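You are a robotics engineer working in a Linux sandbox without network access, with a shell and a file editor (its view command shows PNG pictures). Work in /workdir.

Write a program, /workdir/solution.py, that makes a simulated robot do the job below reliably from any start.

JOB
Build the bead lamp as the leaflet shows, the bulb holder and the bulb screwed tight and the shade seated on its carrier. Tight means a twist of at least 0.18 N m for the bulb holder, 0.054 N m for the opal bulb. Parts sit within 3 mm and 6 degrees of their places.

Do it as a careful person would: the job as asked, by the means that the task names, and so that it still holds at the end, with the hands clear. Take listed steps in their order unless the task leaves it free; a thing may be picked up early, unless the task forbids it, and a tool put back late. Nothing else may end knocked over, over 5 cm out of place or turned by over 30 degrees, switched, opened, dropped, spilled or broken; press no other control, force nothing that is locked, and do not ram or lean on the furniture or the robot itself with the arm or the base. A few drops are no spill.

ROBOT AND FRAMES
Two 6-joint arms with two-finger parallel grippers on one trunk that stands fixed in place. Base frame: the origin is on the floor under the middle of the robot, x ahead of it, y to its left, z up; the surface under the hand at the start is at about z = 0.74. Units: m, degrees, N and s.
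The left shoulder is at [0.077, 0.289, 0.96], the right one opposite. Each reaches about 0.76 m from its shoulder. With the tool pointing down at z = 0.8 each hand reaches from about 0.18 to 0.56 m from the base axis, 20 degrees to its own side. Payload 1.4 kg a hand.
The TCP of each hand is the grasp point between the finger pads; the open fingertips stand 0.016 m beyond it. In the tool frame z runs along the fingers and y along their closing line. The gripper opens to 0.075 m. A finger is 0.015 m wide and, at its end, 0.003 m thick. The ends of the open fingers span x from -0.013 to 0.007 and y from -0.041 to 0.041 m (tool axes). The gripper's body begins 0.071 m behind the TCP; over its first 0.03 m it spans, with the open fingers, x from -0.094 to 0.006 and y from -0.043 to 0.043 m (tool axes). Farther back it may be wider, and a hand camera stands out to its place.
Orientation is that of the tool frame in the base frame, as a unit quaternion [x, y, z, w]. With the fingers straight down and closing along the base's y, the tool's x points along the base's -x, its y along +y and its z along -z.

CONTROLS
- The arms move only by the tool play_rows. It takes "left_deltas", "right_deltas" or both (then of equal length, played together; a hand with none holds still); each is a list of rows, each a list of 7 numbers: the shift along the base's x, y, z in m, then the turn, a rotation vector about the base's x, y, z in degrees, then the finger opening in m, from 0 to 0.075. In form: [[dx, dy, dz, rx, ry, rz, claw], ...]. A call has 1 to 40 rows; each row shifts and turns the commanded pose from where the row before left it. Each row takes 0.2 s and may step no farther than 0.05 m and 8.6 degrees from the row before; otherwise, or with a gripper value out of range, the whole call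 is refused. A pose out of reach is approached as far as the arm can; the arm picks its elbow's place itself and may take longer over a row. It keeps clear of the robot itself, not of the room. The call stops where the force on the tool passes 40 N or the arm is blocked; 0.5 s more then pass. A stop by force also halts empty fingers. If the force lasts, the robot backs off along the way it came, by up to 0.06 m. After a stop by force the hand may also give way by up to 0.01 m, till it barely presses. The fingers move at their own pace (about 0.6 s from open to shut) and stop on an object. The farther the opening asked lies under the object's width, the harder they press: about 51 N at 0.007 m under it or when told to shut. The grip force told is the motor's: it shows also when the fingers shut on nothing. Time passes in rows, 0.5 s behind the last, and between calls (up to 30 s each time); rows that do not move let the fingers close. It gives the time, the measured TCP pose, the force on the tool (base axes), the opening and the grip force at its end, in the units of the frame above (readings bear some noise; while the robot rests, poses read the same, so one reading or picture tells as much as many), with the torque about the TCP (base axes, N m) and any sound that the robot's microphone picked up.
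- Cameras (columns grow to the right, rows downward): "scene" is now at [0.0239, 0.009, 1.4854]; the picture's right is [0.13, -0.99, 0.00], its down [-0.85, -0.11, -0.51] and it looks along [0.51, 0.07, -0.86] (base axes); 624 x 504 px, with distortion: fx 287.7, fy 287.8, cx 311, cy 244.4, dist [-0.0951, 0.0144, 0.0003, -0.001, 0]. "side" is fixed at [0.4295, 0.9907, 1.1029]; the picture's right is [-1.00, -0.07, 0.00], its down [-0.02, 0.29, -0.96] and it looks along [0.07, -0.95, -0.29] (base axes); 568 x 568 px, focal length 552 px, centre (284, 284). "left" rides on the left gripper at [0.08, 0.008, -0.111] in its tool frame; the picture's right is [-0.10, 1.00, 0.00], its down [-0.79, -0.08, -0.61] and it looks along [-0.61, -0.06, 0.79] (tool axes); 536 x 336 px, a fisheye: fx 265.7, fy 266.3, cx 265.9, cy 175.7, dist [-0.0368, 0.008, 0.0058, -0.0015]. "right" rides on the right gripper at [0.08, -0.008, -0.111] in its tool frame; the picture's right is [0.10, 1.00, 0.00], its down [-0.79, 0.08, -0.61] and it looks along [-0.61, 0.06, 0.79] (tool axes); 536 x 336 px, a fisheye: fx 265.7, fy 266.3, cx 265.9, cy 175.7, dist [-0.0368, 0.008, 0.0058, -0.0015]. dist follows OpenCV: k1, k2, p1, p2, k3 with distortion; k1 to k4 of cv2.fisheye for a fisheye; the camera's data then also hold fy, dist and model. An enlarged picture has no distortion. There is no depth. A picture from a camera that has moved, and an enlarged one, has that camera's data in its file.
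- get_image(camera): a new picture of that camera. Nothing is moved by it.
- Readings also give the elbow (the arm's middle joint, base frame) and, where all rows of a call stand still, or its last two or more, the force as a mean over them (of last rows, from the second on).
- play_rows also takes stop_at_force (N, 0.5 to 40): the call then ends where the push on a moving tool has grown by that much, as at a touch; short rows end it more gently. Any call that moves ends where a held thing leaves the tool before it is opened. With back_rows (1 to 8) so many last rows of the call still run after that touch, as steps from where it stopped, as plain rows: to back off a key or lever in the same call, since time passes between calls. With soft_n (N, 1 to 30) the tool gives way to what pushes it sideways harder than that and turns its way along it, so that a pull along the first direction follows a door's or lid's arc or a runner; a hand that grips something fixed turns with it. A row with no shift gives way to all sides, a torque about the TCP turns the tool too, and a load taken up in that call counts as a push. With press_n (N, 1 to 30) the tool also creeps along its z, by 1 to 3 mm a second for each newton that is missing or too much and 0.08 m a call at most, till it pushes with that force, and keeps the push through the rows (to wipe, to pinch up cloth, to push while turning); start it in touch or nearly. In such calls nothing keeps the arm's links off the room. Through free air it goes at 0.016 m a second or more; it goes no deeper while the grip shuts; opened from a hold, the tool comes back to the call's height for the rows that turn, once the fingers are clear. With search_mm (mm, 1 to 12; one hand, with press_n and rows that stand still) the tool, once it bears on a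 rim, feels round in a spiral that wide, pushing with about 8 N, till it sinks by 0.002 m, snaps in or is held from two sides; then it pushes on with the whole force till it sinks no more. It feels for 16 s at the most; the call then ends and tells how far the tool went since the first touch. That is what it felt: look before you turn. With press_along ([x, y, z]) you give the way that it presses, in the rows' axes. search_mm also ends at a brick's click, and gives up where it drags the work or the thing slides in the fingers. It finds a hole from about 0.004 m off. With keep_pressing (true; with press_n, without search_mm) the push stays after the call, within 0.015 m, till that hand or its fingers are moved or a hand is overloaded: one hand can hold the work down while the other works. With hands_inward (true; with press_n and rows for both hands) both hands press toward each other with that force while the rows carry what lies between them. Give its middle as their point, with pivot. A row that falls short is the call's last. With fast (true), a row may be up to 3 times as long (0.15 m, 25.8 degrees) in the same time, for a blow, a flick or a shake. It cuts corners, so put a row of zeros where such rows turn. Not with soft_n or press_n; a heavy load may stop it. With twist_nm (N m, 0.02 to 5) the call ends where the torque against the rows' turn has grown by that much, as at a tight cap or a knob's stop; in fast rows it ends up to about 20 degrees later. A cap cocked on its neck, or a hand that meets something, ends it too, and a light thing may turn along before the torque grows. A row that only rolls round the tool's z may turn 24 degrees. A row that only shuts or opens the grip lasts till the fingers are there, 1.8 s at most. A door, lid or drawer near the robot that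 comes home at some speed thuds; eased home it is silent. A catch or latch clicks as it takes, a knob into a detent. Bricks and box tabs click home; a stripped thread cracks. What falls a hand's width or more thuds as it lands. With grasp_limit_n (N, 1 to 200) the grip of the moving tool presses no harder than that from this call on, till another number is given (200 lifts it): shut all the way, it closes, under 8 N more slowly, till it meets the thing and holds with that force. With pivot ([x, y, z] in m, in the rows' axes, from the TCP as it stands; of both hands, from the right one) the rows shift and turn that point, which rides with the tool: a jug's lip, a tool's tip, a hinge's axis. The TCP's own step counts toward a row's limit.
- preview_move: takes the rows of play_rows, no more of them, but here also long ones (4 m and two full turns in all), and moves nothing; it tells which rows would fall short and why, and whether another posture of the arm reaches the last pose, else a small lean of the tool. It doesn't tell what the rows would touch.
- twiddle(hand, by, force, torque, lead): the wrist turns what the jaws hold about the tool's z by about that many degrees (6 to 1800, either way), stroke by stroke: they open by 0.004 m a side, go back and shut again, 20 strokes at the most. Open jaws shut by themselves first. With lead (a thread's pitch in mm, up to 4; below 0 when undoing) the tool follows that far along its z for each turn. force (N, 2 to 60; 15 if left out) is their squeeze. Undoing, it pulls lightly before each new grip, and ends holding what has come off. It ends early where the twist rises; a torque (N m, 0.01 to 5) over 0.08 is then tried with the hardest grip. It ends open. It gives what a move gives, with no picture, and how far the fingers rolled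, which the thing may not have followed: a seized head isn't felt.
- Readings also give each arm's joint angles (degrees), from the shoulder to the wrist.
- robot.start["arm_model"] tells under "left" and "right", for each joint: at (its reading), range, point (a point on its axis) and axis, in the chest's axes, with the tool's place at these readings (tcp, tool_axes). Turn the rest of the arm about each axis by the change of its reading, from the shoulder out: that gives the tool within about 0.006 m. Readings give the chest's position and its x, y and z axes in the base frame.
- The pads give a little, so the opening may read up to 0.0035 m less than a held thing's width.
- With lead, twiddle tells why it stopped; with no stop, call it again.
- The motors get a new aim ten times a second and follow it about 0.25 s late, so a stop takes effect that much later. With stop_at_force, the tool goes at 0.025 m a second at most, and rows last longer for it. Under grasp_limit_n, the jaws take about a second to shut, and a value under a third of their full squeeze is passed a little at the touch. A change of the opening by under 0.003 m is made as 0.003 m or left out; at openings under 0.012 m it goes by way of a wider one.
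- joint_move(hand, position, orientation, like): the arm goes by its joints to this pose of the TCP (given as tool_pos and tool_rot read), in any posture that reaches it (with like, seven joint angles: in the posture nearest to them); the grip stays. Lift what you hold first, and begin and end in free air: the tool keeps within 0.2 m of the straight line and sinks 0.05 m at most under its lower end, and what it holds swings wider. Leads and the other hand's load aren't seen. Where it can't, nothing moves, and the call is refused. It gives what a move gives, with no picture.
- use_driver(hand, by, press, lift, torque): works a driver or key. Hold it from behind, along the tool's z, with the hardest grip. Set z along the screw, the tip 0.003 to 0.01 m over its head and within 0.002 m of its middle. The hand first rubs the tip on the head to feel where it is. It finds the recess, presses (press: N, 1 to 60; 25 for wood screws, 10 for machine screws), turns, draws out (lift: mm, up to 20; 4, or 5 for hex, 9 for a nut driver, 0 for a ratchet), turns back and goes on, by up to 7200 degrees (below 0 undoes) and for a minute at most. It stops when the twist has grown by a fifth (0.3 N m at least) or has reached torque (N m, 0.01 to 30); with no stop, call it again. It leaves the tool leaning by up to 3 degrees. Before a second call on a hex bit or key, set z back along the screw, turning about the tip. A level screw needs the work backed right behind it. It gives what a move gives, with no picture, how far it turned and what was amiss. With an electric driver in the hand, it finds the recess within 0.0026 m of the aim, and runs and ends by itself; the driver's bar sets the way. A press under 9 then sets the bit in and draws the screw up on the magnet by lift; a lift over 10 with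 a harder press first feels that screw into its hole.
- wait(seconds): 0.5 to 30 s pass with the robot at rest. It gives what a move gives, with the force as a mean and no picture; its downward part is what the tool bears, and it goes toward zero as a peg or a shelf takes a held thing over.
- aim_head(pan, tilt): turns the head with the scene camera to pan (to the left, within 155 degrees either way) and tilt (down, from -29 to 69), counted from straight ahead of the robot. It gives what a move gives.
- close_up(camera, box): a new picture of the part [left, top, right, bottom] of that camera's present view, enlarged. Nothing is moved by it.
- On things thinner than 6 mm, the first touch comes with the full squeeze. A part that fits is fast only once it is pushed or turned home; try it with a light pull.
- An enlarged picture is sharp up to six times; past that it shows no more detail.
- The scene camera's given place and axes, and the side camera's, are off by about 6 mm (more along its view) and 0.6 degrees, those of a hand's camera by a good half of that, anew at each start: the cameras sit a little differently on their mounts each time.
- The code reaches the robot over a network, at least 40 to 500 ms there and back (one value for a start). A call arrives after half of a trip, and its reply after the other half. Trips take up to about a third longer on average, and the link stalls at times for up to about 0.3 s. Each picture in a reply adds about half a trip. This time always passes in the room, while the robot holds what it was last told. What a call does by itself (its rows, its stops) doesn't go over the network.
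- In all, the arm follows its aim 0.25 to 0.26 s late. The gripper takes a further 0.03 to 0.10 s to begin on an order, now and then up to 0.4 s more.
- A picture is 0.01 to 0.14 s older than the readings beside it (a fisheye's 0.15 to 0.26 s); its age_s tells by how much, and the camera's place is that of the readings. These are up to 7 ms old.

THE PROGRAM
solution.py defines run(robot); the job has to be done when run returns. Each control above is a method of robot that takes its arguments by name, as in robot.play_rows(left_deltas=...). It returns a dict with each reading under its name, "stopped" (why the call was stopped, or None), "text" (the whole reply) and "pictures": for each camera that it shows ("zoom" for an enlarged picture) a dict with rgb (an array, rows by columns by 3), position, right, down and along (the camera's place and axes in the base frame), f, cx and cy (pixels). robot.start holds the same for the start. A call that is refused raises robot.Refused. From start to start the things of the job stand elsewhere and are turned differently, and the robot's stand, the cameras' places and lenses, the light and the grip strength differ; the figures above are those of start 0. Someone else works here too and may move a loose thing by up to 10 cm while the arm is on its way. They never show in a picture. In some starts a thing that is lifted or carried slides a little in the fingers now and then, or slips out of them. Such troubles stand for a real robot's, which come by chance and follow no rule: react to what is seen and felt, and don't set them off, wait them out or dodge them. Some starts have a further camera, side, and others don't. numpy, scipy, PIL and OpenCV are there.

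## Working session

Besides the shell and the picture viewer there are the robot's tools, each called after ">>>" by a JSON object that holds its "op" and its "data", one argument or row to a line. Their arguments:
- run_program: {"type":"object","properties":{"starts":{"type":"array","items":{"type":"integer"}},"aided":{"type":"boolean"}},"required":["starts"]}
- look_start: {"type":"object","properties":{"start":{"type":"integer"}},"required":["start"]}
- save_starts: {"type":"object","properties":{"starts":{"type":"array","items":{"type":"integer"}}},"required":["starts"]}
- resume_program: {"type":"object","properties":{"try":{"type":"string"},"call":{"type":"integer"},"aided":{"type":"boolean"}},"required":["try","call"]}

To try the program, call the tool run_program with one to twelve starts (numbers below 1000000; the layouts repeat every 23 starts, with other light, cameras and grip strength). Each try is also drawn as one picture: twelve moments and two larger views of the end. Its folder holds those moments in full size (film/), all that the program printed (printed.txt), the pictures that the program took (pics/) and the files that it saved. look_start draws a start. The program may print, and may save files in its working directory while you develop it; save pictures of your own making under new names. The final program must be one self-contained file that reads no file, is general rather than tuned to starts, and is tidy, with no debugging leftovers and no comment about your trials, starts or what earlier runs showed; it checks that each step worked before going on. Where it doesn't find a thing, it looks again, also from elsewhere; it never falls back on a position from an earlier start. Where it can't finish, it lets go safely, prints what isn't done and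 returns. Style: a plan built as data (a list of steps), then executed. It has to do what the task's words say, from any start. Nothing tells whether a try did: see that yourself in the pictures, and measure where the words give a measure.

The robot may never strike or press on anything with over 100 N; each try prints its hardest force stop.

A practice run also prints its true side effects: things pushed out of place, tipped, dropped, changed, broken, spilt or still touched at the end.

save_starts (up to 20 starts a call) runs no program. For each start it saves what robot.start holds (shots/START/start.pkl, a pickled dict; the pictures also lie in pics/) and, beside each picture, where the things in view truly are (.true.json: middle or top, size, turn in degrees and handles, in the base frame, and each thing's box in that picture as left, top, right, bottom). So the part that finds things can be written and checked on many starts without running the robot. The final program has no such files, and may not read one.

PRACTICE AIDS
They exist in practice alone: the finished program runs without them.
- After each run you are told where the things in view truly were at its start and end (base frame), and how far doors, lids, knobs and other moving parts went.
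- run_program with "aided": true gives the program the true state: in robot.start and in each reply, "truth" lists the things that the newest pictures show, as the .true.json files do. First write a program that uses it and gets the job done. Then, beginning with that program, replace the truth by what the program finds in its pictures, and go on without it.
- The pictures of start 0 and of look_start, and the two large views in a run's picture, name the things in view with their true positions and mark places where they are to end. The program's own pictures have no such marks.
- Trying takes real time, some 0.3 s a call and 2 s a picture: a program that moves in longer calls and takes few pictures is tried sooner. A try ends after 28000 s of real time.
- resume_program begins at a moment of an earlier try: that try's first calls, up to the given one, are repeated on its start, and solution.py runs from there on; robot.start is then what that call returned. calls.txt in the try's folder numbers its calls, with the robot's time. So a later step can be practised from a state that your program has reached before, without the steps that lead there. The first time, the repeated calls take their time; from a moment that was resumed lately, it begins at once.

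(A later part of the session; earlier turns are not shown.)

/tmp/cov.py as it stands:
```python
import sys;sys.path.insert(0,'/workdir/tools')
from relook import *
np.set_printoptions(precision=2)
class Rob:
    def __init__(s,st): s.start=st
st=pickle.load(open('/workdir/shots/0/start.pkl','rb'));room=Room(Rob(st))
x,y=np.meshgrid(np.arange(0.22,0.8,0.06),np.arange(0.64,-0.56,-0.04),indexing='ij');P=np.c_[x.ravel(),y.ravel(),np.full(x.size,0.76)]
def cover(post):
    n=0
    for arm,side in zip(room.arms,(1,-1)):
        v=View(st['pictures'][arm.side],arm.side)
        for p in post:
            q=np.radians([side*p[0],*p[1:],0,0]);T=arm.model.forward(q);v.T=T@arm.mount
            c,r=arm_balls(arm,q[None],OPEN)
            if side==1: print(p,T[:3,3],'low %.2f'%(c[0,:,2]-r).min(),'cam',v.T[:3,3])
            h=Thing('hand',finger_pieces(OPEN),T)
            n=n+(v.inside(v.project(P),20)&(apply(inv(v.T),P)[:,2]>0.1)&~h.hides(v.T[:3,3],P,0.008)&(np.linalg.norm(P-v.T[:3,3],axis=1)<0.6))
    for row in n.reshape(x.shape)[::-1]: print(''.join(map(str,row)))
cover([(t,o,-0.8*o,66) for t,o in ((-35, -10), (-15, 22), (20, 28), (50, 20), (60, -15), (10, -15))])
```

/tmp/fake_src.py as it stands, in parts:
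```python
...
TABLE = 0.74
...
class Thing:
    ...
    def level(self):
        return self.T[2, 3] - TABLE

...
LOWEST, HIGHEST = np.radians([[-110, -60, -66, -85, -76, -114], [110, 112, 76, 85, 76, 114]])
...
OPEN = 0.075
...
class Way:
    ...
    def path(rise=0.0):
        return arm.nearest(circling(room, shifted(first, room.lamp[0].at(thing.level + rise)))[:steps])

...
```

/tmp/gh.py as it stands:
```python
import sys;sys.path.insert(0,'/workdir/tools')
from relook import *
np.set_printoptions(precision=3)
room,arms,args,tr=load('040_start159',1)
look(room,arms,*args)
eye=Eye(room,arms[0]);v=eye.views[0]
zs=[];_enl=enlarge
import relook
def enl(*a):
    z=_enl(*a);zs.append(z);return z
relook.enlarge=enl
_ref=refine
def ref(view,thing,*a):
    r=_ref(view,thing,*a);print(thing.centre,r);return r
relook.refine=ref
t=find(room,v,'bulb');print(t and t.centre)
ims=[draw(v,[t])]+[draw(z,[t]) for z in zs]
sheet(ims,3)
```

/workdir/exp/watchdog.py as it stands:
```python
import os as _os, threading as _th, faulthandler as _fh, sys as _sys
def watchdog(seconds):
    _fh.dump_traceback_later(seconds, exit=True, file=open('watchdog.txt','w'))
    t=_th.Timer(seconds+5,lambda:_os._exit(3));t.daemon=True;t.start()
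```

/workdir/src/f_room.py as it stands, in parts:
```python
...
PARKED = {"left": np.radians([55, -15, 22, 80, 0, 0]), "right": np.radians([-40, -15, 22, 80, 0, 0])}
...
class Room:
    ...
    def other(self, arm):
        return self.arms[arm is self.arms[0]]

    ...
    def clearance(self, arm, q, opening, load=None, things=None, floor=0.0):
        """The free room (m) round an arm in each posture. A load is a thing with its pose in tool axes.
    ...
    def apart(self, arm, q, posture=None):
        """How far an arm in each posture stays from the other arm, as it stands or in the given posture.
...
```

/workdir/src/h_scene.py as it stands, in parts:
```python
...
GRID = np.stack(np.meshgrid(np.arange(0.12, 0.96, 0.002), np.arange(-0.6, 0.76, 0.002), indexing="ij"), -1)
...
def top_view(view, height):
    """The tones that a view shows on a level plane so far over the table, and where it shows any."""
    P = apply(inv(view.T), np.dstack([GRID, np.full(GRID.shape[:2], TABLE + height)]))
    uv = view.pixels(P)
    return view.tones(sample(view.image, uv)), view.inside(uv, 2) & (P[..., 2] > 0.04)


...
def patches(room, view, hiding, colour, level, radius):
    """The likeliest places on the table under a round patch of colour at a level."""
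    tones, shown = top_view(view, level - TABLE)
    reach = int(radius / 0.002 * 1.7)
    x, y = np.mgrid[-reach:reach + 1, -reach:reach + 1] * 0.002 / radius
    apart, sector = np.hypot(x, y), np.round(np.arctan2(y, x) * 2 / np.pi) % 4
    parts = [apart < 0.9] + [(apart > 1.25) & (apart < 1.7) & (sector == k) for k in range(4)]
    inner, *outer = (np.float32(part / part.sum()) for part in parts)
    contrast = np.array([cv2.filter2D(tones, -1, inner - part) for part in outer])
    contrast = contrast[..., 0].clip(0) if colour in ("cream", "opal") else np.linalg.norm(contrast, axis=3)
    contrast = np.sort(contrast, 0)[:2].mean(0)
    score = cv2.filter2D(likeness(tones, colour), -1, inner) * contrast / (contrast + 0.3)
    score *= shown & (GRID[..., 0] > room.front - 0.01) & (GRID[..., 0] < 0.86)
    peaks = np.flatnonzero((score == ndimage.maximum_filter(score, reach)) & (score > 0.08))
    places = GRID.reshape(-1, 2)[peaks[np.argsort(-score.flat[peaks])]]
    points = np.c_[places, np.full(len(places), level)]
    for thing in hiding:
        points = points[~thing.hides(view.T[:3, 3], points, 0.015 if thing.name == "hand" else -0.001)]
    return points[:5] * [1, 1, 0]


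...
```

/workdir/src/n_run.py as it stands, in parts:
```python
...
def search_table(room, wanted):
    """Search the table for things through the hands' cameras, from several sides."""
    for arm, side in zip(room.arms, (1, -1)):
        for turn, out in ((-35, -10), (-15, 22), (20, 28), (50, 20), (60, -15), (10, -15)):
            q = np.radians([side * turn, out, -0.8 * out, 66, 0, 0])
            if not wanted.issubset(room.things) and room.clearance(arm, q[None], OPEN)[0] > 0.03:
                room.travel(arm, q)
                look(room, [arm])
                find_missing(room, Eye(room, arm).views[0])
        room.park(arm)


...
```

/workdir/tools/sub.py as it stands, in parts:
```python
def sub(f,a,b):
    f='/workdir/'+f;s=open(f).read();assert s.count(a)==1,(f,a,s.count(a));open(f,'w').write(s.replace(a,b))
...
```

View /workdir/view/a.png

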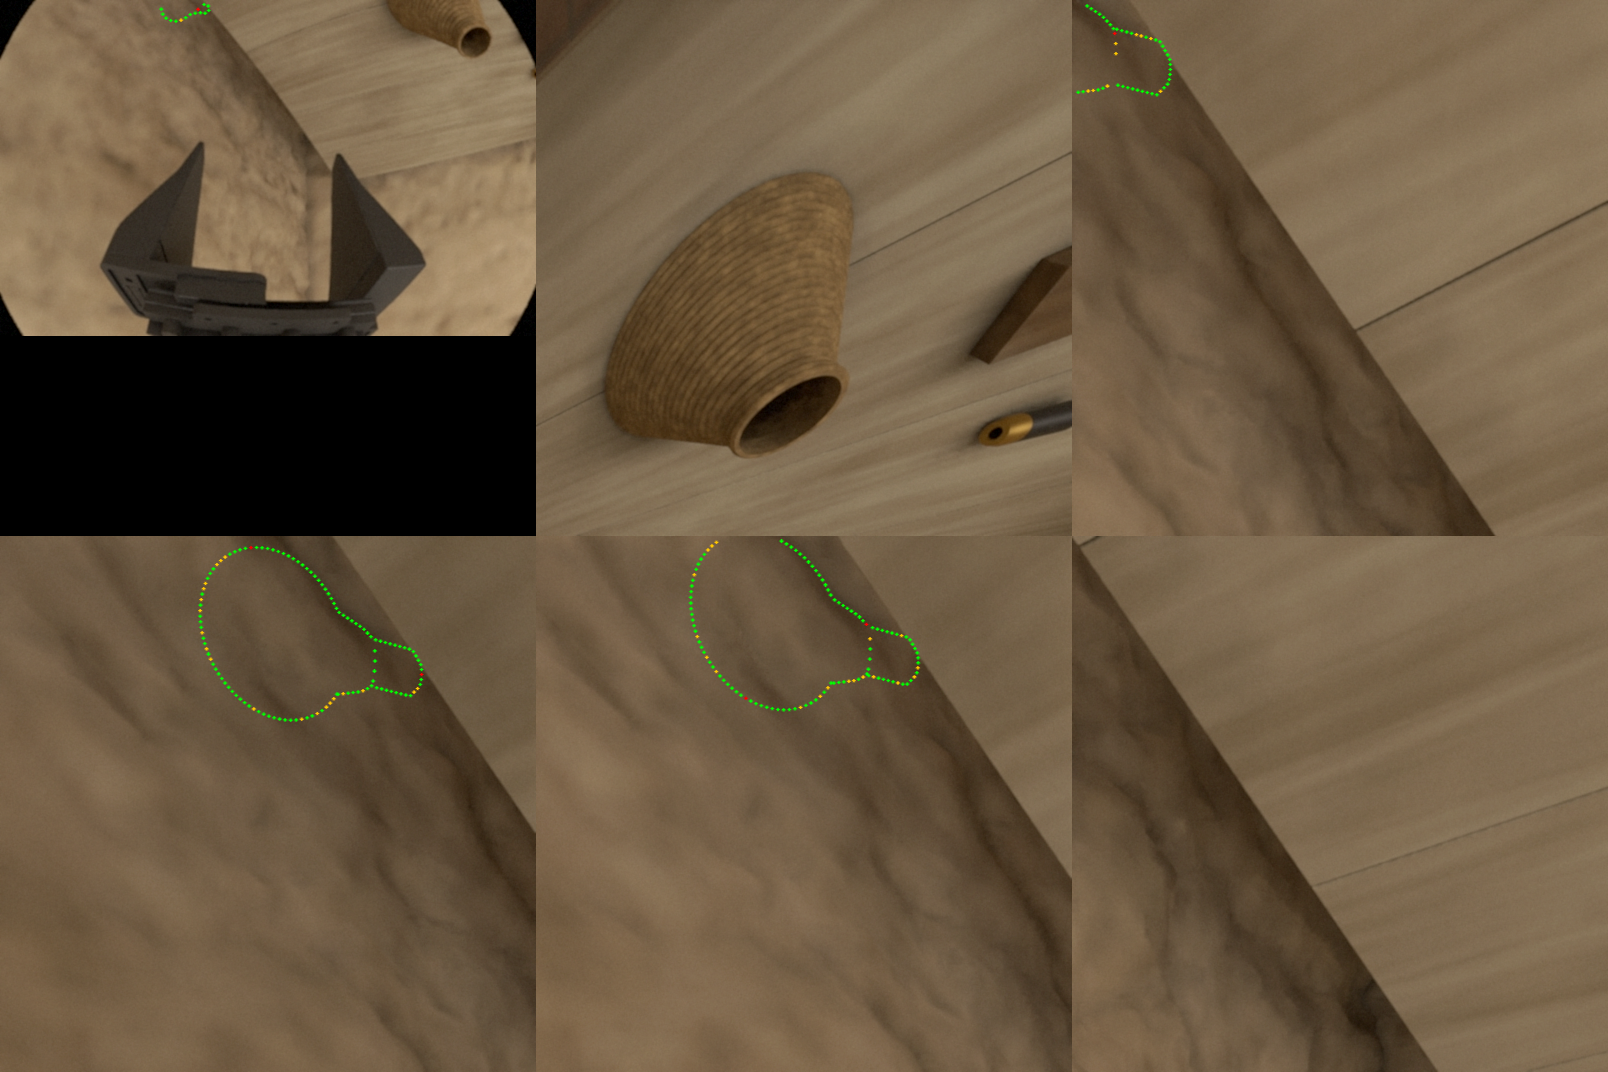

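```bash
cd /workdir; cat src/j_plan.py; cat tools/sub.py exp/blind.py
```

```text
from i_grasp import *

HANDLING, CLEARING = 3.0, 1.5


def elbow_room(room, points, things, heights=(0.01, 0.15)):
    """How far places on the table, at these heights over it, lie from the things and from the table's edge."""
    free = [thing.distance(points + z * UP, 0.3) for thing in things + room.fixtures[1:] for z in heights]
    return np.min(free + [points[:, 0] - room.front + 0.015], 0)


def places(room, step):
    x, y = np.meshgrid(np.arange(room.front + 0.06, 0.56, step), np.arange(-0.44, 0.5, step))
    return np.c_[x.ravel(), y.ravel(), np.full(x.size, TABLE)]


def free_spots(room, thing):
    """The x and y of a few places, spread over the table, with room for a part."""
    points = places(room, 0.02)
    free = elbow_room(room, points, around(room, thing)) - thing.radius
    if room.site is not None and thing.name != "foot":
        free = np.minimum(free, np.linalg.norm(points - room.site, axis=1) - thing.radius - 0.11)
    shifts = []
    for aim in [(0.34, y) for y in (-0.32, -0.16, 0, 0.16, 0.32)] + [(0.44, y) for y in (-0.25, 0, 0.25)]:
        score = np.minimum(free, 0.07) - 0.25 * np.linalg.norm(points[:, :2] - aim, axis=1) - (free < 0.012)
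        for shift in shifts:
            score -= np.linalg.norm(points[:, :2] - shift[:2], axis=1) < 0.06
        if score.max() > -0.5:
            shifts.append(points[score.argmax()] * [1, 1, 0])
    return shifts


def stops(room, thing):
    """Where a part can be put down on its way: for each stop, the poses that are alike there."""
    tilts = {"holder": (0, 90), "bulb": (71,)}.get(thing.name, (0,))
    poses = np.vstack([rests(thing.name, tilt, 30) for tilt in tilts])
    return [alike(thing.name, shifted(T, shift)) for shift in free_spots(room, thing) for T in poses]


def stop_efforts(room, arm, thing, nodes, grips):
    """The least effort for each grip at each of the stops."""
    cost = table_effort(room, arm, thing, np.vstack(nodes), grips)
    return np.minimum.reduceat(cost, np.cumsum([0] + [len(node) for node in nodes[:-1]]), axis=1)


class Way:
    """The cheapest way of a part to its goal, with stops on the table for a change of grip or hand.

    goal(arm, grips) gives the effort at the goal for each grip and each of the poses there."""

    def __init__(self, room, thing, goal):
        self.room, self.thing, self.goal = room, thing, goal
        self.grips = grasps(thing.name)
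        self.ends = np.array([goal(arm, self.grips).min(1) for arm in room.arms])
        self.nodes, self.rest = [], np.zeros(0)

    def add_stops(self):
        """Work out the stops and the effort that remains from each."""
        self.nodes = stops(self.room, self.thing)
        if not self.nodes:
            return
        efforts = np.array([stop_efforts(self.room, arm, self.thing, self.nodes, self.grips) for arm in self.room.arms])
        for _ in range(4):
            self.rest = (efforts + self.ends[..., None]).min((0, 1)) + HANDLING
            self.ends = np.minimum(self.ends, (efforts + self.rest).min(2))

    def start(self):
        """The arm to take the part with, the part's pose, and the tool's pose in the part's axes."""
        poses = alike(self.thing.name, self.thing.T)
        here = np.array([table_effort(self.room, arm, self.thing, poses, self.grips) for arm in self.room.arms])
        if (here.min(2) + self.ends).min() > here.min() + HANDLING + 1.5:
            self.add_stops()
        cost = here + self.ends[..., None]
        side, grip, spin = np.unravel_index(cost.argmin(), cost.shape)
        if not np.isfinite(cost.min()):
            raise Trouble("no hand can get the %s to its place" % self.thing.name)
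        return self.room.arms[side], poses[spin], self.grips[grip]

    def onward(self, arm):
        """The pose at which the arm should put the part down, or None if it can take it to its goal."""
        direct = self.goal(arm, inv(arm.grip)[None]).min()
        if direct > HANDLING + 3 and not self.nodes:
            self.add_stops()
        if self.nodes:
            rest = np.repeat(self.rest, [len(node) for node in self.nodes])
            stop, cost = best_leaving(self.room, arm, np.vstack(self.nodes), rest)
            if cost < direct:
                return stop
        if not np.isfinite(direct):
            raise Trouble("the %s lies badly in the fingers" % self.thing.name)
        return None


def watch_posture(room, arm, point, postures, crossed=None):
    """A posture from which an arm's camera sees a point from the side while the other arm passes the postures.

    It looks across the sight of a camera at the place crossed, or else of the other arm's."""
    other = room.other(arm)
    bearing, rise, apart, lean = (a.ravel() for a in np.meshgrid(
        np.radians(np.arange(0, 360, 15)), np.radians([12, 22, 32]), [0.22, 0.26, 0.31], np.radians([10, 22, 34, 46])))
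    R = about(UP, bearing) @ about(Y, -lean) @ np.diag([-1.0, 1, -1])
    rays = (about(UP, bearing) @ about(Y, rise))[..., 0]
    T = pose(R, point - apart[:, None] * rays - R @ arm.mount[:3, 3])
    loads = [] if other.held is None else other.model.forward(postures) @ other.grip
    things = room.standing() + [Thing("load", other.held.pieces, P) for P in loads]
    cost = effort(room, arm, T[None], OPEN, things, 1)
    able = np.flatnonzero(np.isfinite(cost))
    if not len(able):
        return None
    T, rays, q = T[able], rays[able], arm.solve(T[able])[0]
    seen = apply(inv(T @ arm.mount), point[None])[:, 0]
    below = np.degrees(np.arctan2(seen[:, 1], seen[:, 2]))
    theirs = ((other.model.forward(postures[0]) @ other.mount)[:3, 3] if crossed is None else crossed) - point
    across = np.abs(np.cross(unit(rays * [1, 1, 0]), unit(theirs * [1, 1, 0]))[:, 2])
    free = np.min([room.apart(arm, q, p) for p in postures] + [room.clearance(arm, q, OPEN, None, things) + 0.01], 0)
    passing = np.min([room.apart(arm, q + t * (arm.q - q)) for t in (0.15, 0.3, 0.45)], 0)
    cost = cost[able] + 4 * (1 - across) + 12 * apart[able] + rise[able] + 0.2 * np.maximum(np.abs(below + 4) - 14, 0)
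    cost += np.where(free < 0.03, np.inf, 60 * (0.06 - free).clip(0)) + 100 * (0.04 - passing).clip(0)
    cost += 0.3 * np.abs(q - arm.q).max(1)
    hiding = [Thing("hand", finger_pieces(other.opening), other.model.forward(postures[0]))]
    hiding += [thing for thing in room.standing() if thing not in room.lamp]
    lower = apply(loads[0], other.held.dots[other.held.dots[:, 2] < other.held.middle[2]]) if len(loads) else point[None]
    best = np.argsort(cost)[:min(60, np.isfinite(cost).sum())]
    for i in best:
        eye, front = (T[i] @ arm.mount)[:3, 3], point - 0.02 * rays[i] - [[0, 0, 0], [0, 0, 0.02]]
        blocked = any(thing.hides(eye, front, 0.002).any() for thing in hiding)
        cost[i] += np.inf if blocked else 4 * hiding[0].hides(eye, lower, 0.002).mean()
    for i in best[np.argsort(cost[best])][:2]:
        if np.isfinite(cost[i]) and room.route(arm, q[i]) is not None:
            return q[i]
    return None


def crowding(thing, points):
    """How much a thing would be in the way of a lamp at these places."""
    free = thing.distance(points + 0.01 * UP, 0.3)
    wish = 0.15 if thing.name in SCREWED else 0.12 if thing.name in ("shade", "leaflet") else 0.1
    return 30 * (wish - free).clip(0) + 1000 * (0.084 - free).clip(0)


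def site_costs(room, points):
    """How ill places on the table suit the lamp, for the arms' reach and for what must be cleared away."""
    near, far = np.sort([np.linalg.norm(points[:, :2] - arm.origin[:2, 3], axis=1) for arm in room.arms], 0)
    cost = 40 * (near - 0.37).clip(0) + 300 * (near - 0.425).clip(0) + 100 * (0.25 - near).clip(0)
    cost += 25 * (far - 0.48).clip(0) + 500 * (room.front + 0.072 - points[:, 0]).clip(0)
    for thing in around(room, room.things["foot"]) + room.fixtures[1:]:
        cost += np.minimum(crowding(thing, points), CLEARING if thing.name in GRIPS else np.inf)
    return cost
def sub(f,a,b):
    f='/workdir/'+f;s=open(f).read();assert s.count(a)==1,(f,a,s.count(a));open(f,'w').write(s.replace(a,b))
def between(f,a,b,new):
    f='/workdir/'+f;s=open(f).read();assert s.count(a)==1,(f,a,s.count(a));i=s.index(a);j=s.index(b,i+1) if b else len(s);open(f,'w').write(s[:i]+new+s[j:])
# the head camera misses some things at first, and again after the third bead
_find=find;BLIND={'bulb','cream'}
def find(room,view,name,*a,**k):
    if view.name=='scene' and name in BLIND: return None
    t=_find(room,view,name,*a,**k)
    if view.name!='scene':
        tr=room.robot.truth.get(name)
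        log('FIND',name,view.name,None if t is None else t.centre.round(3).tolist(),tr and tr['centre'])
        if t is not None: BLIND.discard(name)
    return t
_perf=perform
def perform(room,action,name):
    if name in('green','bulb'):
        n='holder' if name=='green' else 'bulb';BLIND.add(n);room.things.pop(n,None)
    return _perf(room,action,name)
def run(robot):
    watchdog(2700)
    execute(Room(Spy(robot)),PLAN)
```

```bash
cd /workdir; python3 - <<'EOF'
import sys;sys.path.insert(0,'tools')
from sub import *
sub('src/h_scene.py','''    """The likeliest places on the table under a round patch of colour at a level."""
    tones, shown = top_view(view, level - TABLE)
''','''    """The likeliest places on the table under a round patch of colour at a level.

    Pale things are not sought at the table's right end, where the blotchy wall mimics them."""
    tones, shown = top_view(view, level - TABLE)
    pale = colour in ("cream", "opal")
''')
sub('src/h_scene.py','''if colour in ("cream", "opal") else np.linalg''','''if pale else np.linalg''')
sub('src/h_scene.py','''    score *= shown & (GRID[..., 0] > room.front - 0.01) & (GRID[..., 0] < 0.86)
''','''    score *= shown & (GRID > [room.front - 0.01, -0.5 if pale else -0.6]).all(2) & (GRID[..., 0] < 0.86)
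''')
EOF
python3 /tmp/cov.py; python3 /tmp/gh.py | tail -3
```

```text
(-35, -10, 8.0, 66) [ 0.29 -0.46  1.05] low 1.04 cam [ 0.19 -0.4   1.12]
(-15, 22, -17.6, 66) [ 0.45 -0.41  1.  ] low 0.99 cam [ 0.34 -0.38  1.08]
(20, 28, -22.400000000000002, 66) [ 0.46 -0.15  0.99] low 0.97 cam [ 0.36 -0.2   1.07]
(50, 20, -16.0, 66) [0.32 0.01 1.01] low 0.99 cam [ 0.25 -0.09  1.09]
(60, -15, 12.0, 66) [ 0.19 -0.07  1.05] low 1.04 cam [ 0.14 -0.18  1.12]
(10, -15, 12.0, 66) [ 0.32 -0.25  1.05] low 1.04 cam [ 0.2  -0.28  1.12]
0012222111211222222211211122221
0012222222332445454423322222221
1123444445554444644445544444432
22344444456877771077678754444443
3333333345667889998876654333333
3333222334444679897644443322233
1111110002244566866544220001111
1110000002334445454443320000001
1000001111224432223442211110000
0000001112223311011332221110000
[ 0.57  -0.251  0.758] (0.0, 0)
[ 0.57  -0.252  0.758] (0.0, 0)
NoneTraceback (most recent call last):
  File "/tmp/gh.py", line 17, in <module>
    ims=[draw(v,[t])]+[draw(z,[t]) for z in zs]
         ~~~~^^^^^^^
  File "/workdir/tools/relook.py", line 41, in draw
    if t.name=='hand' or only and t is not only: continue
       ^^^^^^
AttributeError: 'NoneType' object has no attribute 'name'
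```

```bash
cd /workdir; sed -i '$d' /tmp/cov.py; cat >> /tmp/cov.py <<'EOF'
base=[(t,o,-0.8*o,66) for t,o in ((-35, -10), (-15, 22), (20, 28), (50, 20), (60, -15), (10, -15))]
print(np.degrees(LOWEST),np.degrees(HIGHEST))
cover([(t,o,-0.8*o,p) for t,o,p in ((-35, -10,66), (-15, 22,66), (20, 28,66), (50, 20,66), (60, -15,66), (25, -15,85),(-15,-15,85))])
cover([(t,o,-0.8*o,p) for t,o,p in ((-35, -10,82), (-15, 22,66), (20, 28,66), (50, 20,66), (60, -15,82), (10, -15,82))])
EOF
python3 /tmp/cov.py
```

```text
[-110.  -60.  -66.  -85.  -76. -114.] [110. 112.  76.  85.  76. 114.]
(-35, -10, 8.0, 66) [ 0.29 -0.46  1.05] low 1.04 cam [ 0.19 -0.4   1.12]
(-15, 22, -17.6, 66) [ 0.45 -0.41  1.  ] low 0.99 cam [ 0.34 -0.38  1.08]
(20, 28, -22.400000000000002, 66) [ 0.46 -0.15  0.99] low 0.97 cam [ 0.36 -0.2   1.07]
(50, 20, -16.0, 66) [0.32 0.01 1.01] low 0.99 cam [ 0.25 -0.09  1.09]
(60, -15, 12.0, 66) [ 0.19 -0.07  1.05] low 1.04 cam [ 0.14 -0.18  1.12]
(25, -15, 12.0, 85) [ 0.23 -0.22  1.04] low 1.03 cam [ 0.14 -0.27  1.14]
(-15, -15, 12.0, 85) [ 0.24 -0.35  1.04] low 1.03 cam [ 0.14 -0.33  1.14]
0012222111211222222211211122221
0012222222332445454423322222221
1123333334443344644334433333332
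2223445544576766866667644554432
2223444454558998789985545444432
23333334443456791097654344433333
3322232224455567876555442223222
2222222224555665456655542222223
2111112333446665656664433321111
1111112112234544444443321121111
(-35, -10, 8.0, 82) [ 0.24 -0.42  1.04] low 1.03 cam [ 0.15 -0.37  1.14]
(-15, 22, -17.6, 66) [ 0.45 -0.41  1.  ] low 0.99 cam [ 0.34 -0.38  1.08]
(20, 28, -22.400000000000002, 66) [ 0.46 -0.15  0.99] low 0.97 cam [ 0.36 -0.2   1.07]
(50, 20, -16.0, 66) [0.32 0.01 1.01] low 0.99 cam [ 0.25 -0.09  1.09]
(60, -15, 12.0, 82) [ 0.16 -0.13  1.04] low 1.03 cam [ 0.12 -0.22  1.14]
(10, -15, 12.0, 82) [ 0.25 -0.27  1.04] low 1.03 cam [ 0.16 -0.29  1.14]
0012222111211222222211211122221
0012222222332445454423322222221
1112222223343344644334322222221
1113322335785555655558753322331
2233222346777866766877764322333
3333222345555558585555554322233
1222222225555666866655552222222
1222222224456765256765442222222
1111112322235654445653222321111
1111101111124544444552111110111
```

```bash
cd /workdir; python3 - <<'EOF'
import sys;sys.path.insert(0,'tools')
from sub import *
sub('src/n_run.py','''        for turn, out in ((-35, -10), (-15, 22), (20, 28), (50, 20), (60, -15), (10, -15)):
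            q = np.radians([side * turn, out, -0.8 * out, 66, 0, 0])
''','''        for turn, out, dip in ((-35, -10, 82), (-15, 22, 66), (20, 28, 66), (50, 20, 66), (55, -12, 80), (10, -15, 82)):
            q = np.radians([side * turn, out, -0.8 * out, dip, 0, 0])
''')
EOF
cat >> /tmp/cov.py <<'EOF'
print()
post=[(t,o,-0.8*o,p) for t,o,p in ((-35, -10, 82), (-15, 22, 66), (20, 28, 66), (50, 20, 66), (55, -12, 80), (10, -15, 82))]
cover(post)
for arm,side in zip(room.arms,(1,-1)):
    o=room.other(arm)
    for p in post:
        q=np.radians([side*p[0],*p[1:],0,0]);print(p,room.clearance(arm,q[None],OPEN),room.apart(arm,q[None],PARKED[o.side]))
EOF
python3 /tmp/cov.py | tail -30; cat tools/mk.sh; cat exp/full.py
```

```text
1111101111124544444552111110111

(-35, -10, 8.0, 82) [ 0.24 -0.42  1.04] low 1.03 cam [ 0.15 -0.37  1.14]
(-15, 22, -17.6, 66) [ 0.45 -0.41  1.  ] low 0.99 cam [ 0.34 -0.38  1.08]
(20, 28, -22.400000000000002, 66) [ 0.46 -0.15  0.99] low 0.97 cam [ 0.36 -0.2   1.07]
(50, 20, -16.0, 66) [0.32 0.01 1.01] low 0.99 cam [ 0.25 -0.09  1.09]
(55, -12, 9.600000000000001, 80) [ 0.18 -0.12  1.04] low 1.03 cam [ 0.13 -0.21  1.14]
(10, -15, 12.0, 82) [ 0.25 -0.27  1.04] low 1.03 cam [ 0.16 -0.29  1.14]
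0012222111211222222211211122221
0012222222332445454423322222221
1112222223343344644334322222221
1113322346786665656668764322331
2233223346777866566877764332333
3333222345555658485655554322233
1222222224556676867665542222222
1222222224466765456766442222222
1111112322235654445653222321111
1111101111113544444531111110111
(-35, -10, 8.0, 82) [0.05] [0.44]
(-15, 22, -17.6, 66) [0.05] [0.49]
(20, 28, -22.400000000000002, 66) [0.05] [0.43]
(50, 20, -16.0, 66) [0.05] [0.26]
(55, -12, 9.600000000000001, 80) [0.05] [0.29]
(10, -15, 12.0, 82) [0.05] [0.45]
(-35, -10, 8.0, 82) [0.05] [0.44]
(-15, 22, -17.6, 66) [0.05] [0.5]
(20, 28, -22.400000000000002, 66) [0.05] [0.41]
(50, 20, -16.0, 66) [0.05] [0.24]
(55, -12, 9.600000000000001, 80) [0.05] [0.3]
(10, -15, 12.0, 82) [0.05] [0.46]
cd /workdir; python3 tools/build.py src/[a-z]_*.py exp/watchdog.py exp/dev.py "$@" && (cd /tmp; PYTHONDONTWRITEBYTECODE=1 python3 -c "import sys;sys.path.insert(0,'/workdir');import solution") && wc -l solution.py; date

def run(robot):
    watchdog(2400)
    execute(Room(Spy(robot)),PLAN)
```

```bash
cd /workdir; sh tools/mk.sh exp/blind.py; cat tools/sm.sh
```

```text
2510 solution.py
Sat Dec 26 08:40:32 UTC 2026
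# usage: sm.sh run  -> steps and troubles
cd /workdir; for d in runs/$1_*; do echo "$d: $(grep -E '^STEP' $d/log.txt | awk '{printf "%s%s:%s ", substr($2,1,3), ($3=="True"?"":"!"), substr($5,4)}') $(grep -E '^STEP' $d/log.txt | tail -1 | cut -d' ' -f6-) takes $(grep -c '>> take' $d/log.txt) aligns $(grep -c '>> align' $d/log.txt)"; done
```

>>> {"op": "run_program", "data": {
  "starts": [159,136,120,118,100,103,110,125],
  "aided": true
}}

```text
start 159: the program ran to its end; ended at 1399 s after 842 calls; force stops 0; side effects: none; picture: runs/041_start159/film.png
truly, at the start (base frame, m): weighted lamp foot middle [0.446, 0.108, 0.825], turned -91.0 degrees; blue lamp bead middle [0.322, 0.038, 0.759], turned -18.0 degrees; cream lamp bead middle [0.302, 0.28, 0.756], turned 178.0 degrees; red lamp bead middle [0.498, 0.294, 0.754], turned 102.0 degrees; green lamp bead middle [0.477, 0.223, 0.752], turned -94.0 degrees; brass shade carrier middle [0.373, 0.543, 0.748], turned 159.0 degrees; coiled rope shade middle [0.379, -0.259, 0.806], turned 115.0 degrees; bulb holder middle [0.6, 0.021, 0.753], turned -125.0 degrees; opal bulb middle [0.258, -0.105, 0.757], turned 132.0 degrees; drilled bulb block middle [0.47, -0.03, 0.751], turned -90.0 degrees
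truly, at the end (base frame, m): weighted lamp foot middle [0.284, 0.15, 0.825], turned -122.0 degrees; blue lamp bead middle [0.284, 0.15, 0.781], turned -10.0 degrees; cream lamp bead middle [0.284, 0.15, 0.816], turned 171.0 degrees; red lamp bead middle [0.284, 0.15, 0.847], turned 32.0 degrees; green lamp bead middle [0.284, 0.15, 0.874], turned -117.0 degrees; brass shade carrier middle [0.284, 0.15, 0.894], turned 110.0 degrees; coiled rope shade middle [0.284, 0.149, 0.955], turned 125.0 degrees; bulb holder middle [0.284, 0.15, 0.923], turned 123.0 degrees; opal bulb middle [0.284, 0.15, 0.962], turned -148.0 degrees
TROUBLE t=98 the foot is not where it was @ stand>bring>fetch>take
The lamp is built.

start 136: the program ran to its end; ended at 1196 s after 870 calls; force stops 0; side effects: none; picture: runs/041_start136/film.png
truly, at the start (base frame, m): weighted lamp foot middle [0.446, 0.108, 0.825], turned -91.0 degrees; blue lamp bead middle [0.322, 0.038, 0.759], turned -18.0 degrees; cream lamp bead middle [0.302, 0.28, 0.756], turned 178.0 degrees; red lamp bead middle [0.498, 0.294, 0.754], turned 102.0 degrees; green lamp bead middle [0.477, 0.223, 0.752], turned -94.0 degrees; brass shade carrier middle [0.373, 0.543, 0.748], turned 159.0 degrees; coiled rope shade middle [0.379, -0.259, 0.806], turned 115.0 degrees; bulb holder middle [0.6, 0.021, 0.753], turned -125.0 degrees; opal bulb middle [0.258, -0.105, 0.757], turned 132.0 degrees; drilled bulb block middle [0.47, -0.03, 0.751], turned -90.0 degrees; leaflet middle [0.666, 0.418, 0.873], turned -87.0 degrees
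truly, at the end (base frame, m): weighted lamp foot middle [0.37, 0.141, 0.825], turned -109.0 degrees; blue lamp bead middle [0.37, 0.14, 0.781], turned -8.0 degrees; cream lamp bead middle [0.37, 0.141, 0.816], turned -168.0 degrees; red lamp bead middle [0.371, 0.141, 0.847], turned 52.0 degrees; green lamp bead middle [0.37, 0.142, 0.874], turned -113.0 degrees; brass shade carrier middle [0.37, 0.142, 0.894], turned 87.0 degrees; coiled rope shade middle [0.371, 0.143, 0.955], turned 140.0 degrees; bulb holder middle [0.37, 0.141, 0.923], turned -50.0 degrees; opal bulb middle [0.37, 0.141, 0.962], turned -146.0 degrees
TROUBLE t=116 the lamp is not where it was @ thread>hover>see_over_lamp
The lamp is built.

start 120: the program ran to its end; ended at 1228 s after 697 calls; force stops 0; side effects: none; picture: runs/041_start120/film.png
truly, at the start (base frame, m): weighted lamp foot middle [0.463, 0.098, 0.825], turned -31.0 degrees; blue lamp bead middle [0.539, 0.269, 0.759], turned -180.0 degrees; cream lamp bead middle [0.35, 0.304, 0.756], turned -150.0 degrees; red lamp bead middle [0.446, 0.317, 0.754], turned 10.0 degrees; green lamp bead middle [0.594, 0.089, 0.752], turned 105.0 degrees; brass shade carrier middle [0.492, 0.568, 0.748], turned 96.0 degrees; coiled rope shade middle [0.525, -0.26, 0.806], turned 86.0 degrees; bulb holder middle [0.407, -0.045, 0.753], turned 150.0 degrees; opal bulb middle [0.351, -0.191, 0.757], turned -89.0 degrees; drilled bulb block middle [0.52, -0.08, 0.751], turned -90.0 degrees
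truly, at the end (base frame, m): weighted lamp foot middle [0.334, 0.128, 0.825], turned -34.0 degrees; blue lamp bead middle [0.335, 0.129, 0.781], turned 138.0 degrees; cream lamp bead middle [0.335, 0.128, 0.816], turned 166.0 degrees; red lamp bead middle [0.334, 0.129, 0.847], turned -26.0 degrees; green lamp bead middle [0.334, 0.129, 0.874], turned 92.0 degrees; brass shade carrier middle [0.334, 0.129, 0.894], turned 19.0 degrees; coiled rope shade middle [0.335, 0.129, 0.955], turned 137.0 degrees; bulb holder middle [0.334, 0.128, 0.923], turned -174.0 degrees; opal bulb middle [0.334, 0.128, 0.962], turned -129.0 degrees
The lamp is built.

start 118: the program ran to its end; ended at 1069 s after 747 calls; force stops 0; side effects: none; picture: runs/041_start118/film.png
truly, at the start (base frame, m): weighted lamp foot middle [0.495, 0.123, 0.825], turned 175.0 degrees; blue lamp bead middle [0.37, 0.364, 0.759], turned -16.0 degrees; cream lamp bead middle [0.458, 0.252, 0.756], turned -97.0 degrees; red lamp bead middle [0.284, 0.201, 0.754], turned -145.0 degrees; green lamp bead middle [0.536, 0.312, 0.752], turned -123.0 degrees; brass shade carrier middle [0.415, 0.577, 0.748], turned 116.0 degrees; coiled rope shade middle [0.527, -0.219, 0.806], turned 41.0 degrees; bulb holder middle [0.36, 0.148, 0.753], turned -137.0 degrees; opal bulb middle [0.297, -0.142, 0.757], turned -44.0 degrees; drilled bulb block middle [0.47, -0.03, 0.751], turned -90.0 degrees
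truly, at the end (base frame, m): weighted lamp foot middle [0.293, 0.01, 0.825], turned 117.0 degrees; blue lamp bead middle [0.292, 0.01, 0.781], turned -114.0 degrees; cream lamp bead middle [0.293, 0.01, 0.816], turned -143.0 degrees; red lamp bead middle [0.293, 0.01, 0.847], turned 177.0 degrees; green lamp bead middle [0.293, 0.01, 0.874], turned -170.0 degrees; brass shade carrier middle [0.293, 0.01, 0.894], turned 14.0 degrees; coiled rope shade middle [0.294, 0.01, 0.955], turned 83.0 degrees; bulb holder middle [0.293, 0.01, 0.923], turned 64.0 degrees; opal bulb middle [0.293, 0.01, 0.962], turned 88.0 degrees
TROUBLE t=59 the foot is not where it was @ stand>bring>fetch>take
TROUBLE t=114 the blue slipped out of the fingers @ thread>hover>travel>follow>follow>play
The lamp is built.

start 100: the program ran to its end; ended at 1181 s after 778 calls; force stops 0; side effects: none; picture: runs/041_start100/film.png
truly, at the start (base frame, m): weighted lamp foot middle [0.513, 0.0, 0.825], turned 76.0 degrees; blue lamp bead middle [0.51, 0.248, 0.759], turned -88.0 degrees; cream lamp bead middle [0.532, 0.386, 0.756], turned -20.0 degrees; red lamp bead middle [0.387, 0.146, 0.754], turned -119.0 degrees; green lamp bead middle [0.419, -0.141, 0.752], turned 89.0 degrees; brass shade carrier middle [0.464, 0.541, 0.748], turned -11.0 degrees; coiled rope shade middle [0.432, -0.307, 0.806], turned -120.0 degrees; bulb holder middle [0.678, -0.358, 0.753], turned 22.0 degrees; opal bulb middle [0.688, -0.126, 0.757], turned 70.0 degrees; drilled bulb block middle [0.57, -0.13, 0.751], turned -90.0 degrees
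truly, at the end (base frame, m): weighted lamp foot middle [0.384, 0.023, 0.825], turned 91.0 degrees; blue lamp bead middle [0.384, 0.023, 0.781], turned -131.0 degrees; cream lamp bead middle [0.383, 0.023, 0.816], turned -79.0 degrees; red lamp bead middle [0.384, 0.023, 0.847], turned -135.0 degrees; green lamp bead middle [0.384, 0.023, 0.874], turned 106.0 degrees; brass shade carrier middle [0.383, 0.023, 0.894], turned -79.0 degrees; coiled rope shade middle [0.385, 0.023, 0.955], turned -93.0 degrees; bulb holder middle [0.384, 0.023, 0.923], turned -130.0 degrees; opal bulb middle [0.384, 0.023, 0.962], turned 153.0 degrees
TROUBLE t=152 the cream slipped out of the fingers @ thread>hover>travel>follow>follow>play
TROUBLE t=831 the bulb is not where it was @ screw>thread>hover>fetch>take
The lamp is built.

start 103: the program ran to its end; ended at 813 s after 693 calls; force stops 0; side effects: none; picture: runs/041_start103/film.png
truly, at the start (base frame, m): weighted lamp foot middle [0.475, 0.134, 0.825], turned -179.0 degrees; blue lamp bead middle [0.277, 0.019, 0.759], turned 154.0 degrees; cream lamp bead middle [0.5, 0.265, 0.756], turned -10.0 degrees; red lamp bead middle [0.348, 0.211, 0.754], turned -18.0 degrees; green lamp bead middle [0.28, 0.36, 0.752], turned 148.0 degrees; brass shade carrier middle [0.447, 0.473, 0.748], turned 66.0 degrees; coiled rope shade middle [0.355, -0.336, 0.806], turned 130.0 degrees; bulb holder middle [0.387, -0.041, 0.753], turned -77.0 degrees; opal bulb middle [0.619, -0.059, 0.757], turned -70.0 degrees; drilled bulb block middle [0.47, -0.08, 0.751], turned -90.0 degrees
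truly, at the end (base frame, m): weighted lamp foot middle [0.299, -0.113, 0.825], turned 151.0 degrees; blue lamp bead middle [0.299, -0.113, 0.781], turned 120.0 degrees; cream lamp bead middle [0.299, -0.113, 0.816], turned -72.0 degrees; red lamp bead middle [0.299, -0.113, 0.847], turned -64.0 degrees; green lamp bead middle [0.299, -0.113, 0.874], turned 24.0 degrees; brass shade carrier middle [0.337, -0.085, 0.77], turned -11.0 degrees; coiled rope shade middle [0.355, -0.336, 0.806], turned 130.0 degrees; bulb holder middle [0.387, -0.041, 0.753], turned -77.0 degrees; opal bulb middle [0.619, -0.059, 0.757], turned -70.0 degrees
TROUBLE t=376 the carrier slipped out of the fingers @ thread>hover>travel>follow>follow>play
TROUBLE t=473 the carrier is nowhere to be seen @ within_reach>locate
TROUBLE t=559 the carrier is nowhere to be seen @ within_reach>locate
TROUBLE t=643 the carrier is nowhere to be seen @ within_reach>locate
TROUBLE t=729 the carrier is nowhere to be seen @ within_reach>locate
TROUBLE t=813 the carrier is nowhere to be seen @ within_reach>locate
Given up. Not done: put on the shade carrier, screw on the bulb holder, screw in the bulb, seat the shade.

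start 110: the program ran to its end; ended at 1139 s after 741 calls; force stops 0; side effects: none; picture: runs/041_start110/film.png
truly, at the start (base frame, m): weighted lamp foot middle [0.467, 0.113, 0.825], turned -85.0 degrees; blue lamp bead middle [0.308, 0.101, 0.759], turned -130.0 degrees; cream lamp bead middle [0.584, 0.15, 0.756], turned -174.0 degrees; red lamp bead middle [0.349, 0.206, 0.754], turned 18.0 degrees; green lamp bead middle [0.431, -0.07, 0.752], turned 72.0 degrees; brass shade carrier middle [0.411, 0.467, 0.748], turned 32.0 degrees; coiled rope shade middle [0.555, -0.233, 0.806], turned 79.0 degrees; bulb holder middle [0.328, -0.08, 0.753], turned 67.0 degrees; opal bulb middle [0.626, -0.018, 0.757], turned 50.0 degrees; drilled bulb block middle [0.52, -0.08, 0.751], turned -90.0 degrees
truly, at the end (base frame, m): weighted lamp foot middle [0.332, 0.091, 0.825], turned -99.0 degrees; blue lamp bead middle [0.331, 0.091, 0.781], turned -117.0 degrees; cream lamp bead middle [0.331, 0.091, 0.816], turned 144.0 degrees; red lamp bead middle [0.332, 0.09, 0.847], turned -59.0 degrees; green lamp bead middle [0.331, 0.091, 0.874], turned 101.0 degrees; brass shade carrier middle [0.331, 0.091, 0.894], turned -2.0 degrees; coiled rope shade middle [0.331, 0.091, 0.955], turned 138.0 degrees; bulb holder middle [0.332, 0.091, 0.923], turned -171.0 degrees; opal bulb middle [0.332, 0.091, 0.962], turned 45.0 degrees
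TROUBLE t=770 the bulb doesn't show in the fingers @ screw>thread>hover>see_over_lamp>see_held
TROUBLE t=800 the bulb did not stay where it was put @ recover>free_hand>set_aside>put_down
TROUBLE t=822 the bulb is not where it was @ screw>thread>hover>fetch>take
The lamp is built.

start 125: the program ran to its end; ended at 1301 s after 662 calls; force stops 0; side effects: none; picture: runs/041_start125/film.png
truly, at the start (base frame, m): weighted lamp foot middle [0.425, 0.159, 0.825], turned -172.0 degrees; blue lamp bead middle [0.292, 0.274, 0.759], turned 53.0 degrees; cream lamp bead middle [0.606, 0.317, 0.756], turned 151.0 degrees; red lamp bead middle [0.276, 0.169, 0.754], turned -96.0 degrees; green lamp bead middle [0.614, 0.215, 0.752], turned -151.0 degrees; brass shade carrier middle [0.375, 0.443, 0.748], turned 164.0 degrees; coiled rope shade middle [0.469, -0.215, 0.806], turned -50.0 degrees; bulb holder middle [0.539, 0.128, 0.753], turned 124.0 degrees; opal bulb middle [0.458, -0.091, 0.757], turned 82.0 degrees; drilled bulb block middle [0.563, -0.035, 0.751], turned -116.0 degrees
truly, at the end (base frame, m): weighted lamp foot middle [0.297, 0.04, 0.825], turned 168.0 degrees; blue lamp bead middle [0.297, 0.04, 0.781], turned 34.0 degrees; cream lamp bead middle [0.297, 0.04, 0.816], turned 104.0 degrees; red lamp bead middle [0.296, 0.041, 0.847], turned -99.0 degrees; green lamp bead middle [0.297, 0.04, 0.874], turned 173.0 degrees; brass shade carrier middle [0.296, 0.04, 0.894], turned 73.0 degrees; coiled rope shade middle [0.296, 0.041, 0.955], turned -13.0 degrees; bulb holder middle [0.297, 0.04, 0.923], turned 82.0 degrees; opal bulb middle [0.297, 0.04, 0.962], turned 54.0 degrees
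TROUBLE t=519 the holder doesn't show in the fingers @ screw>thread>hover>fetch>take>see_held
The lamp is built.
```

```bash
cd /workdir; ls runs/041_start103 | grep -v look | tr '\n' ' '; grep -n "TROUBLE" runs/041_start103/log.txt | head -2; n=$(grep -n "TROUBLE" runs/041_start103/log.txt | head -1 | cut -d: -f1); sed -n "$((n-40)),$((n+16))p" runs/041_start103/log.txt | grep -v "miss \[" | cut -c1-260
```

```text
blue.pkl calls.txt carrier.pkl cream.pkl film film.png foot.pkl green.pkl lag.txt log.txt pics printed.txt red.pkl solution.py survey1.jpg survey10.jpg survey11.jpg survey12.jpg survey13.jpg survey2.jpg survey3.jpg survey4.jpg survey5.jpg survey6.jpg survey7.jpg survey8.jpg survey9.jpg watchdog.txt 331:TROUBLE t=376 the carrier slipped out of the fingers @ thread>hover>travel>follow>follow>play
409:TROUBLE t=473 the carrier is nowhere to be seen @ within_reach>locate
look42 l [-0.5, 0.9, -0.8, 0.3, 0.0, -0.1] r [0.5, -0.8, 1.0, -0.1, -0.0, -0.0] gre90 sha88 blo99 blu44 hol85 bul85 red96 car69 foo84 cre92 grip [0.0, 0.0, 0.5, -0.4, 3.5, 0.1] {'hol': [-1.3, -1.2, 0.1]} 1.0s | gre off [-3.2, 0.9] lev 196.3 tilt 3.4 ERR [0.1, 
  #268 t=333.8 play l11  [0.2902, -0.1272, 0.9438] F [3.7, -8.3, 2.1] M [0.04, -0.01, 0.06] 0.0383 34.3  
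look43 l [-0.1, -0.2, 0.0, -0.1, 0.0, 0.0] r [-0.2, 0.1, -0.2, 0.0, 0.0, 0.0] gre90 sha87 blo98 blu67 hol92 bul58 red93 car74 foo85 cre93 grip [-0.2, 0.1, 0.1, 0.0, -0.8, -0.0]  1.1s | gre off [1.3, -2.5] lev 176.7 tilt 0.2 ERR [0.3, -0.4, -0.4] tilt 2 yaw 24.
>> enter  
>> align     
  #273 t=337.4 play l6  [0.289, -0.1251, 0.94] F [3.4, -7.1, 1.3] M [0.1, 0.0, 0.04] 0.0383 34.5  
look44 l [0.1, -0.1, 0.0, -0.0, 0.0, -0.0] r [-0.1, 0.2, -0.4, 0.0, -0.0, 0.0] gre89 sha90 blo100 blu64 hol87 bul83 red94 car73 foo87 cre94 grip [-0.2, -0.1, 0.3, 0.1, -1.0, -0.0]  1.1s | gre off [0.3, -0.6] lev 172.8 tilt 1.0 ERR [0.2, -0.4, -1.4] tilt 3 yaw 
  #278 t=341.5 play l8  [0.2895, -0.1247, 0.93] F [0.6, -2.0, 1.7] M [0.06, 0.04, -0.01] 0.0383 34.0  
look45 l [0.3, 0.1, 0.1, 0.0, -0.0, -0.0] r [-0.0, 0.4, -0.3, 0.0, 0.0, 0.0] gre91 sha89 blo99 blu69 hol84 bul68 red94 car75 foo90 cre92 grip [-0.3, -0.1, 0.2, -0.0, -1.0, -0.0]  1.2s | gre off [1.3, -0.4] lev 163.5 tilt 2.0 ERR [0.1, -1.0, -1.6] tilt 3 yaw 24
  #283 t=348.9 play r24  [0.1908, -0.4117, 1.0039] F [-0.2, 1.7, -2.4] M [0.0, -0.05, 0.04] 0.0749 0.1  
>> lower  left
  #284 t=352.1 play l13  [0.2862, -0.1267, 0.8944] F [3.8, -3.9, 3.4] M [-0.1, 0.0, -0.04] 0.0383 34.6  
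  #285 t=353.1 play l1  [0.2861, -0.1266, 0.8942] F [0.6, 0.5, 2.3] M [0.02, 0.05, 0.01] 0.0673 0.1  
  #286 t=355.0 play l6  [0.2815, -0.1192, 0.9353] F [0.3, 0.9, -2.4] M [-0.02, 0.03, -0.06] 0.0673 0.0  
>> seen_on_lamp   green
look46 l [-0.2, -0.0, 0.2, 0.0, -0.0, 0.0] gre93 sha98 blo97 blu44 hol84 bul65 red95 foo92 cre96   0.6s | gre off [-0.1, 0.1] lev 122.6 tilt 0.6 ERR [-0.2, 0.1, 0.6] tilt 0 yaw 24.0/151.0 ft 0
STEP green True t=355 dt=65 real=484 cpu=57
SAVED carrier 288
>> take  left carrier  
  #289 t=361.3 play l22  [0.4194, 0.4712, 0.8332] F [7.2, 4.4, -1.2] M [-0.07, 0.03, -0.05] 0.0749 0.0  
look47 l [-0.7, -0.2, -1.3, -0.1, 0.2, 0.0] car99   0.1s | gre off [-0.0, 0.0] lev 122.0 tilt 0.0 ERR [-0.0, 0.0, -0.0] tilt 0 yaw 24.0/151.0 ft 0
  #291 t=363.5 play l6  [0.4315, 0.4806, 0.7976] F [-3.9, -3.6, 0.9] M [0.01, 0.04, -0.03] 0.0545 0.0  
look48 l [0.6, -0.4, 0.1, 0.0, -0.1, -0.0] car95   0.1s | gre off [-0.0, 0.0] lev 122.0 tilt 0.0 ERR [-0.0, 0.0, -0.0] tilt 0 yaw 24.0/151.0 ft 0
  #293 t=365.6 play l6  [0.4461, 0.4827, 0.7689] F [-2.9, -0.8, 1.5] M [0.03, 0.05, 0.04] 0.0545 0.1  
  #294 t=366.7 play l2  [0.4438, 0.4816, 0.7681] F [-2.9, -0.6, 0.6] M [-0.02, -0.02, 0.02] 0.0545 0.0  
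  #295 t=368.7 play l1 {'grasp_limit_n': 30} [0.443, 0.4807, 0.7678] F [-1.2, 0.5, 1.6] M [-0.11, 0.03, 0.01] 0.0248 27.8  
  #296 t=370.7 play l7  [0.4414, 0.4787, 0.8033] F [-0.9, 0.0, -2.7] M [0.01, -0.07, 0.0] 0.0248 27.7  
look49 l [0.0, 0.0, 0.0, 0.0, 0.0, 0.0] car96 grip [-0.5, -1.0, -0.0, 0.2, -0.0, 0.1]  0.1s 
  #298 t=376.3 play l21  [0.2958, -0.1159, 0.9712] F [0.5, -1.2, 0.9] M [-0.01, -0.01, -0.05] 0.0 31.8 stopped in row 20 (left hand): the held thing left the tool; the commanded pose is now the measured one heard: thud | stopped in row 20 (left hand): the held
TROUBLE t=376 the carrier slipped out of the fingers @ thread>hover>travel>follow>follow>play
>> recover 
>> free_hand  right
>> free_hand  left
  #299 t=377.3 play l1  [0.2959, -0.1158, 0.9711] F [0.2, -0.3, -0.1] M [-0.01, -0.02, -0.01] 0.0251 0.1  
  #300 t=378.8 play l4  [0.2913, -0.108, 1.0021] F [2.1, -3.5, 0.5] M [-0.02, -0.01, -0.04] 0.0251 0.0  
  #301 t=380.0 play l1  [0.2917, -0.1078, 1.0023] F [0.7, -1.5, -1.0] M [-0.05, -0.04, 0.0] 0.0749 0.0  
  #302 t=385.6 play l25  [0.1725, 0.4549, 1.0062] F [2.4, 1.6, 1.4] M [0.01, -0.06, -0.03] 0.0749 0.1  
SURVEY 4 front 0.214 {'foot': [0.295, -0.12, 0.825, 0], 'shade': [0.35, -0.343, 0.806, 0], 'blue': [0.295, -0.12, 0.781, 0], 'red': [0.295, -0.12, 0.847, 0], 'green': [0.295, -0.12, 0.874, 0], 'block': [0.466, -0.088, 0.751, 0], 'bulb': [0.613, -0.066, 0.759, 
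SURVEY 5 front 0.214 {'foot': [0.295, -0.12, 0.825, 0], 'shade': [0.35, -0.343, 0.806, 0], 'blue': [0.295, -0.12, 0.781, 0], 'red': [0.295, -0.12, 0.847, 0], 'green': [0.295, -0.12, 0.874, 0], 'block': [0.466, -0.088, 0.751, 0], 'bulb': [0.613, -0.066, 0.759, 
>> search_lamp  
  #317 t=397.2 play r19  [0.2441, -0.1187, 0.9799] F [2.9, 0.7, 2.2] M [-0.08, 0.07, 0.04] 0.0749 0.0  
>> seen_on_lamp   carrier
look50 r [0.1, 0.5, 1.5, 0.0, 0.3, -0.1] gre100 car2 sha92 blo100 hol90 bul97 red97 foo93 cre98  {'bul': [-0.9, -1.1, -0.2]} 2.6s | car off [-0.0, -0.0] lev 146.0 tilt 0.0 ERR [-38.0, -28.0, 124.0] tilt 0 yaw -11.0/151.0 ft 0
```

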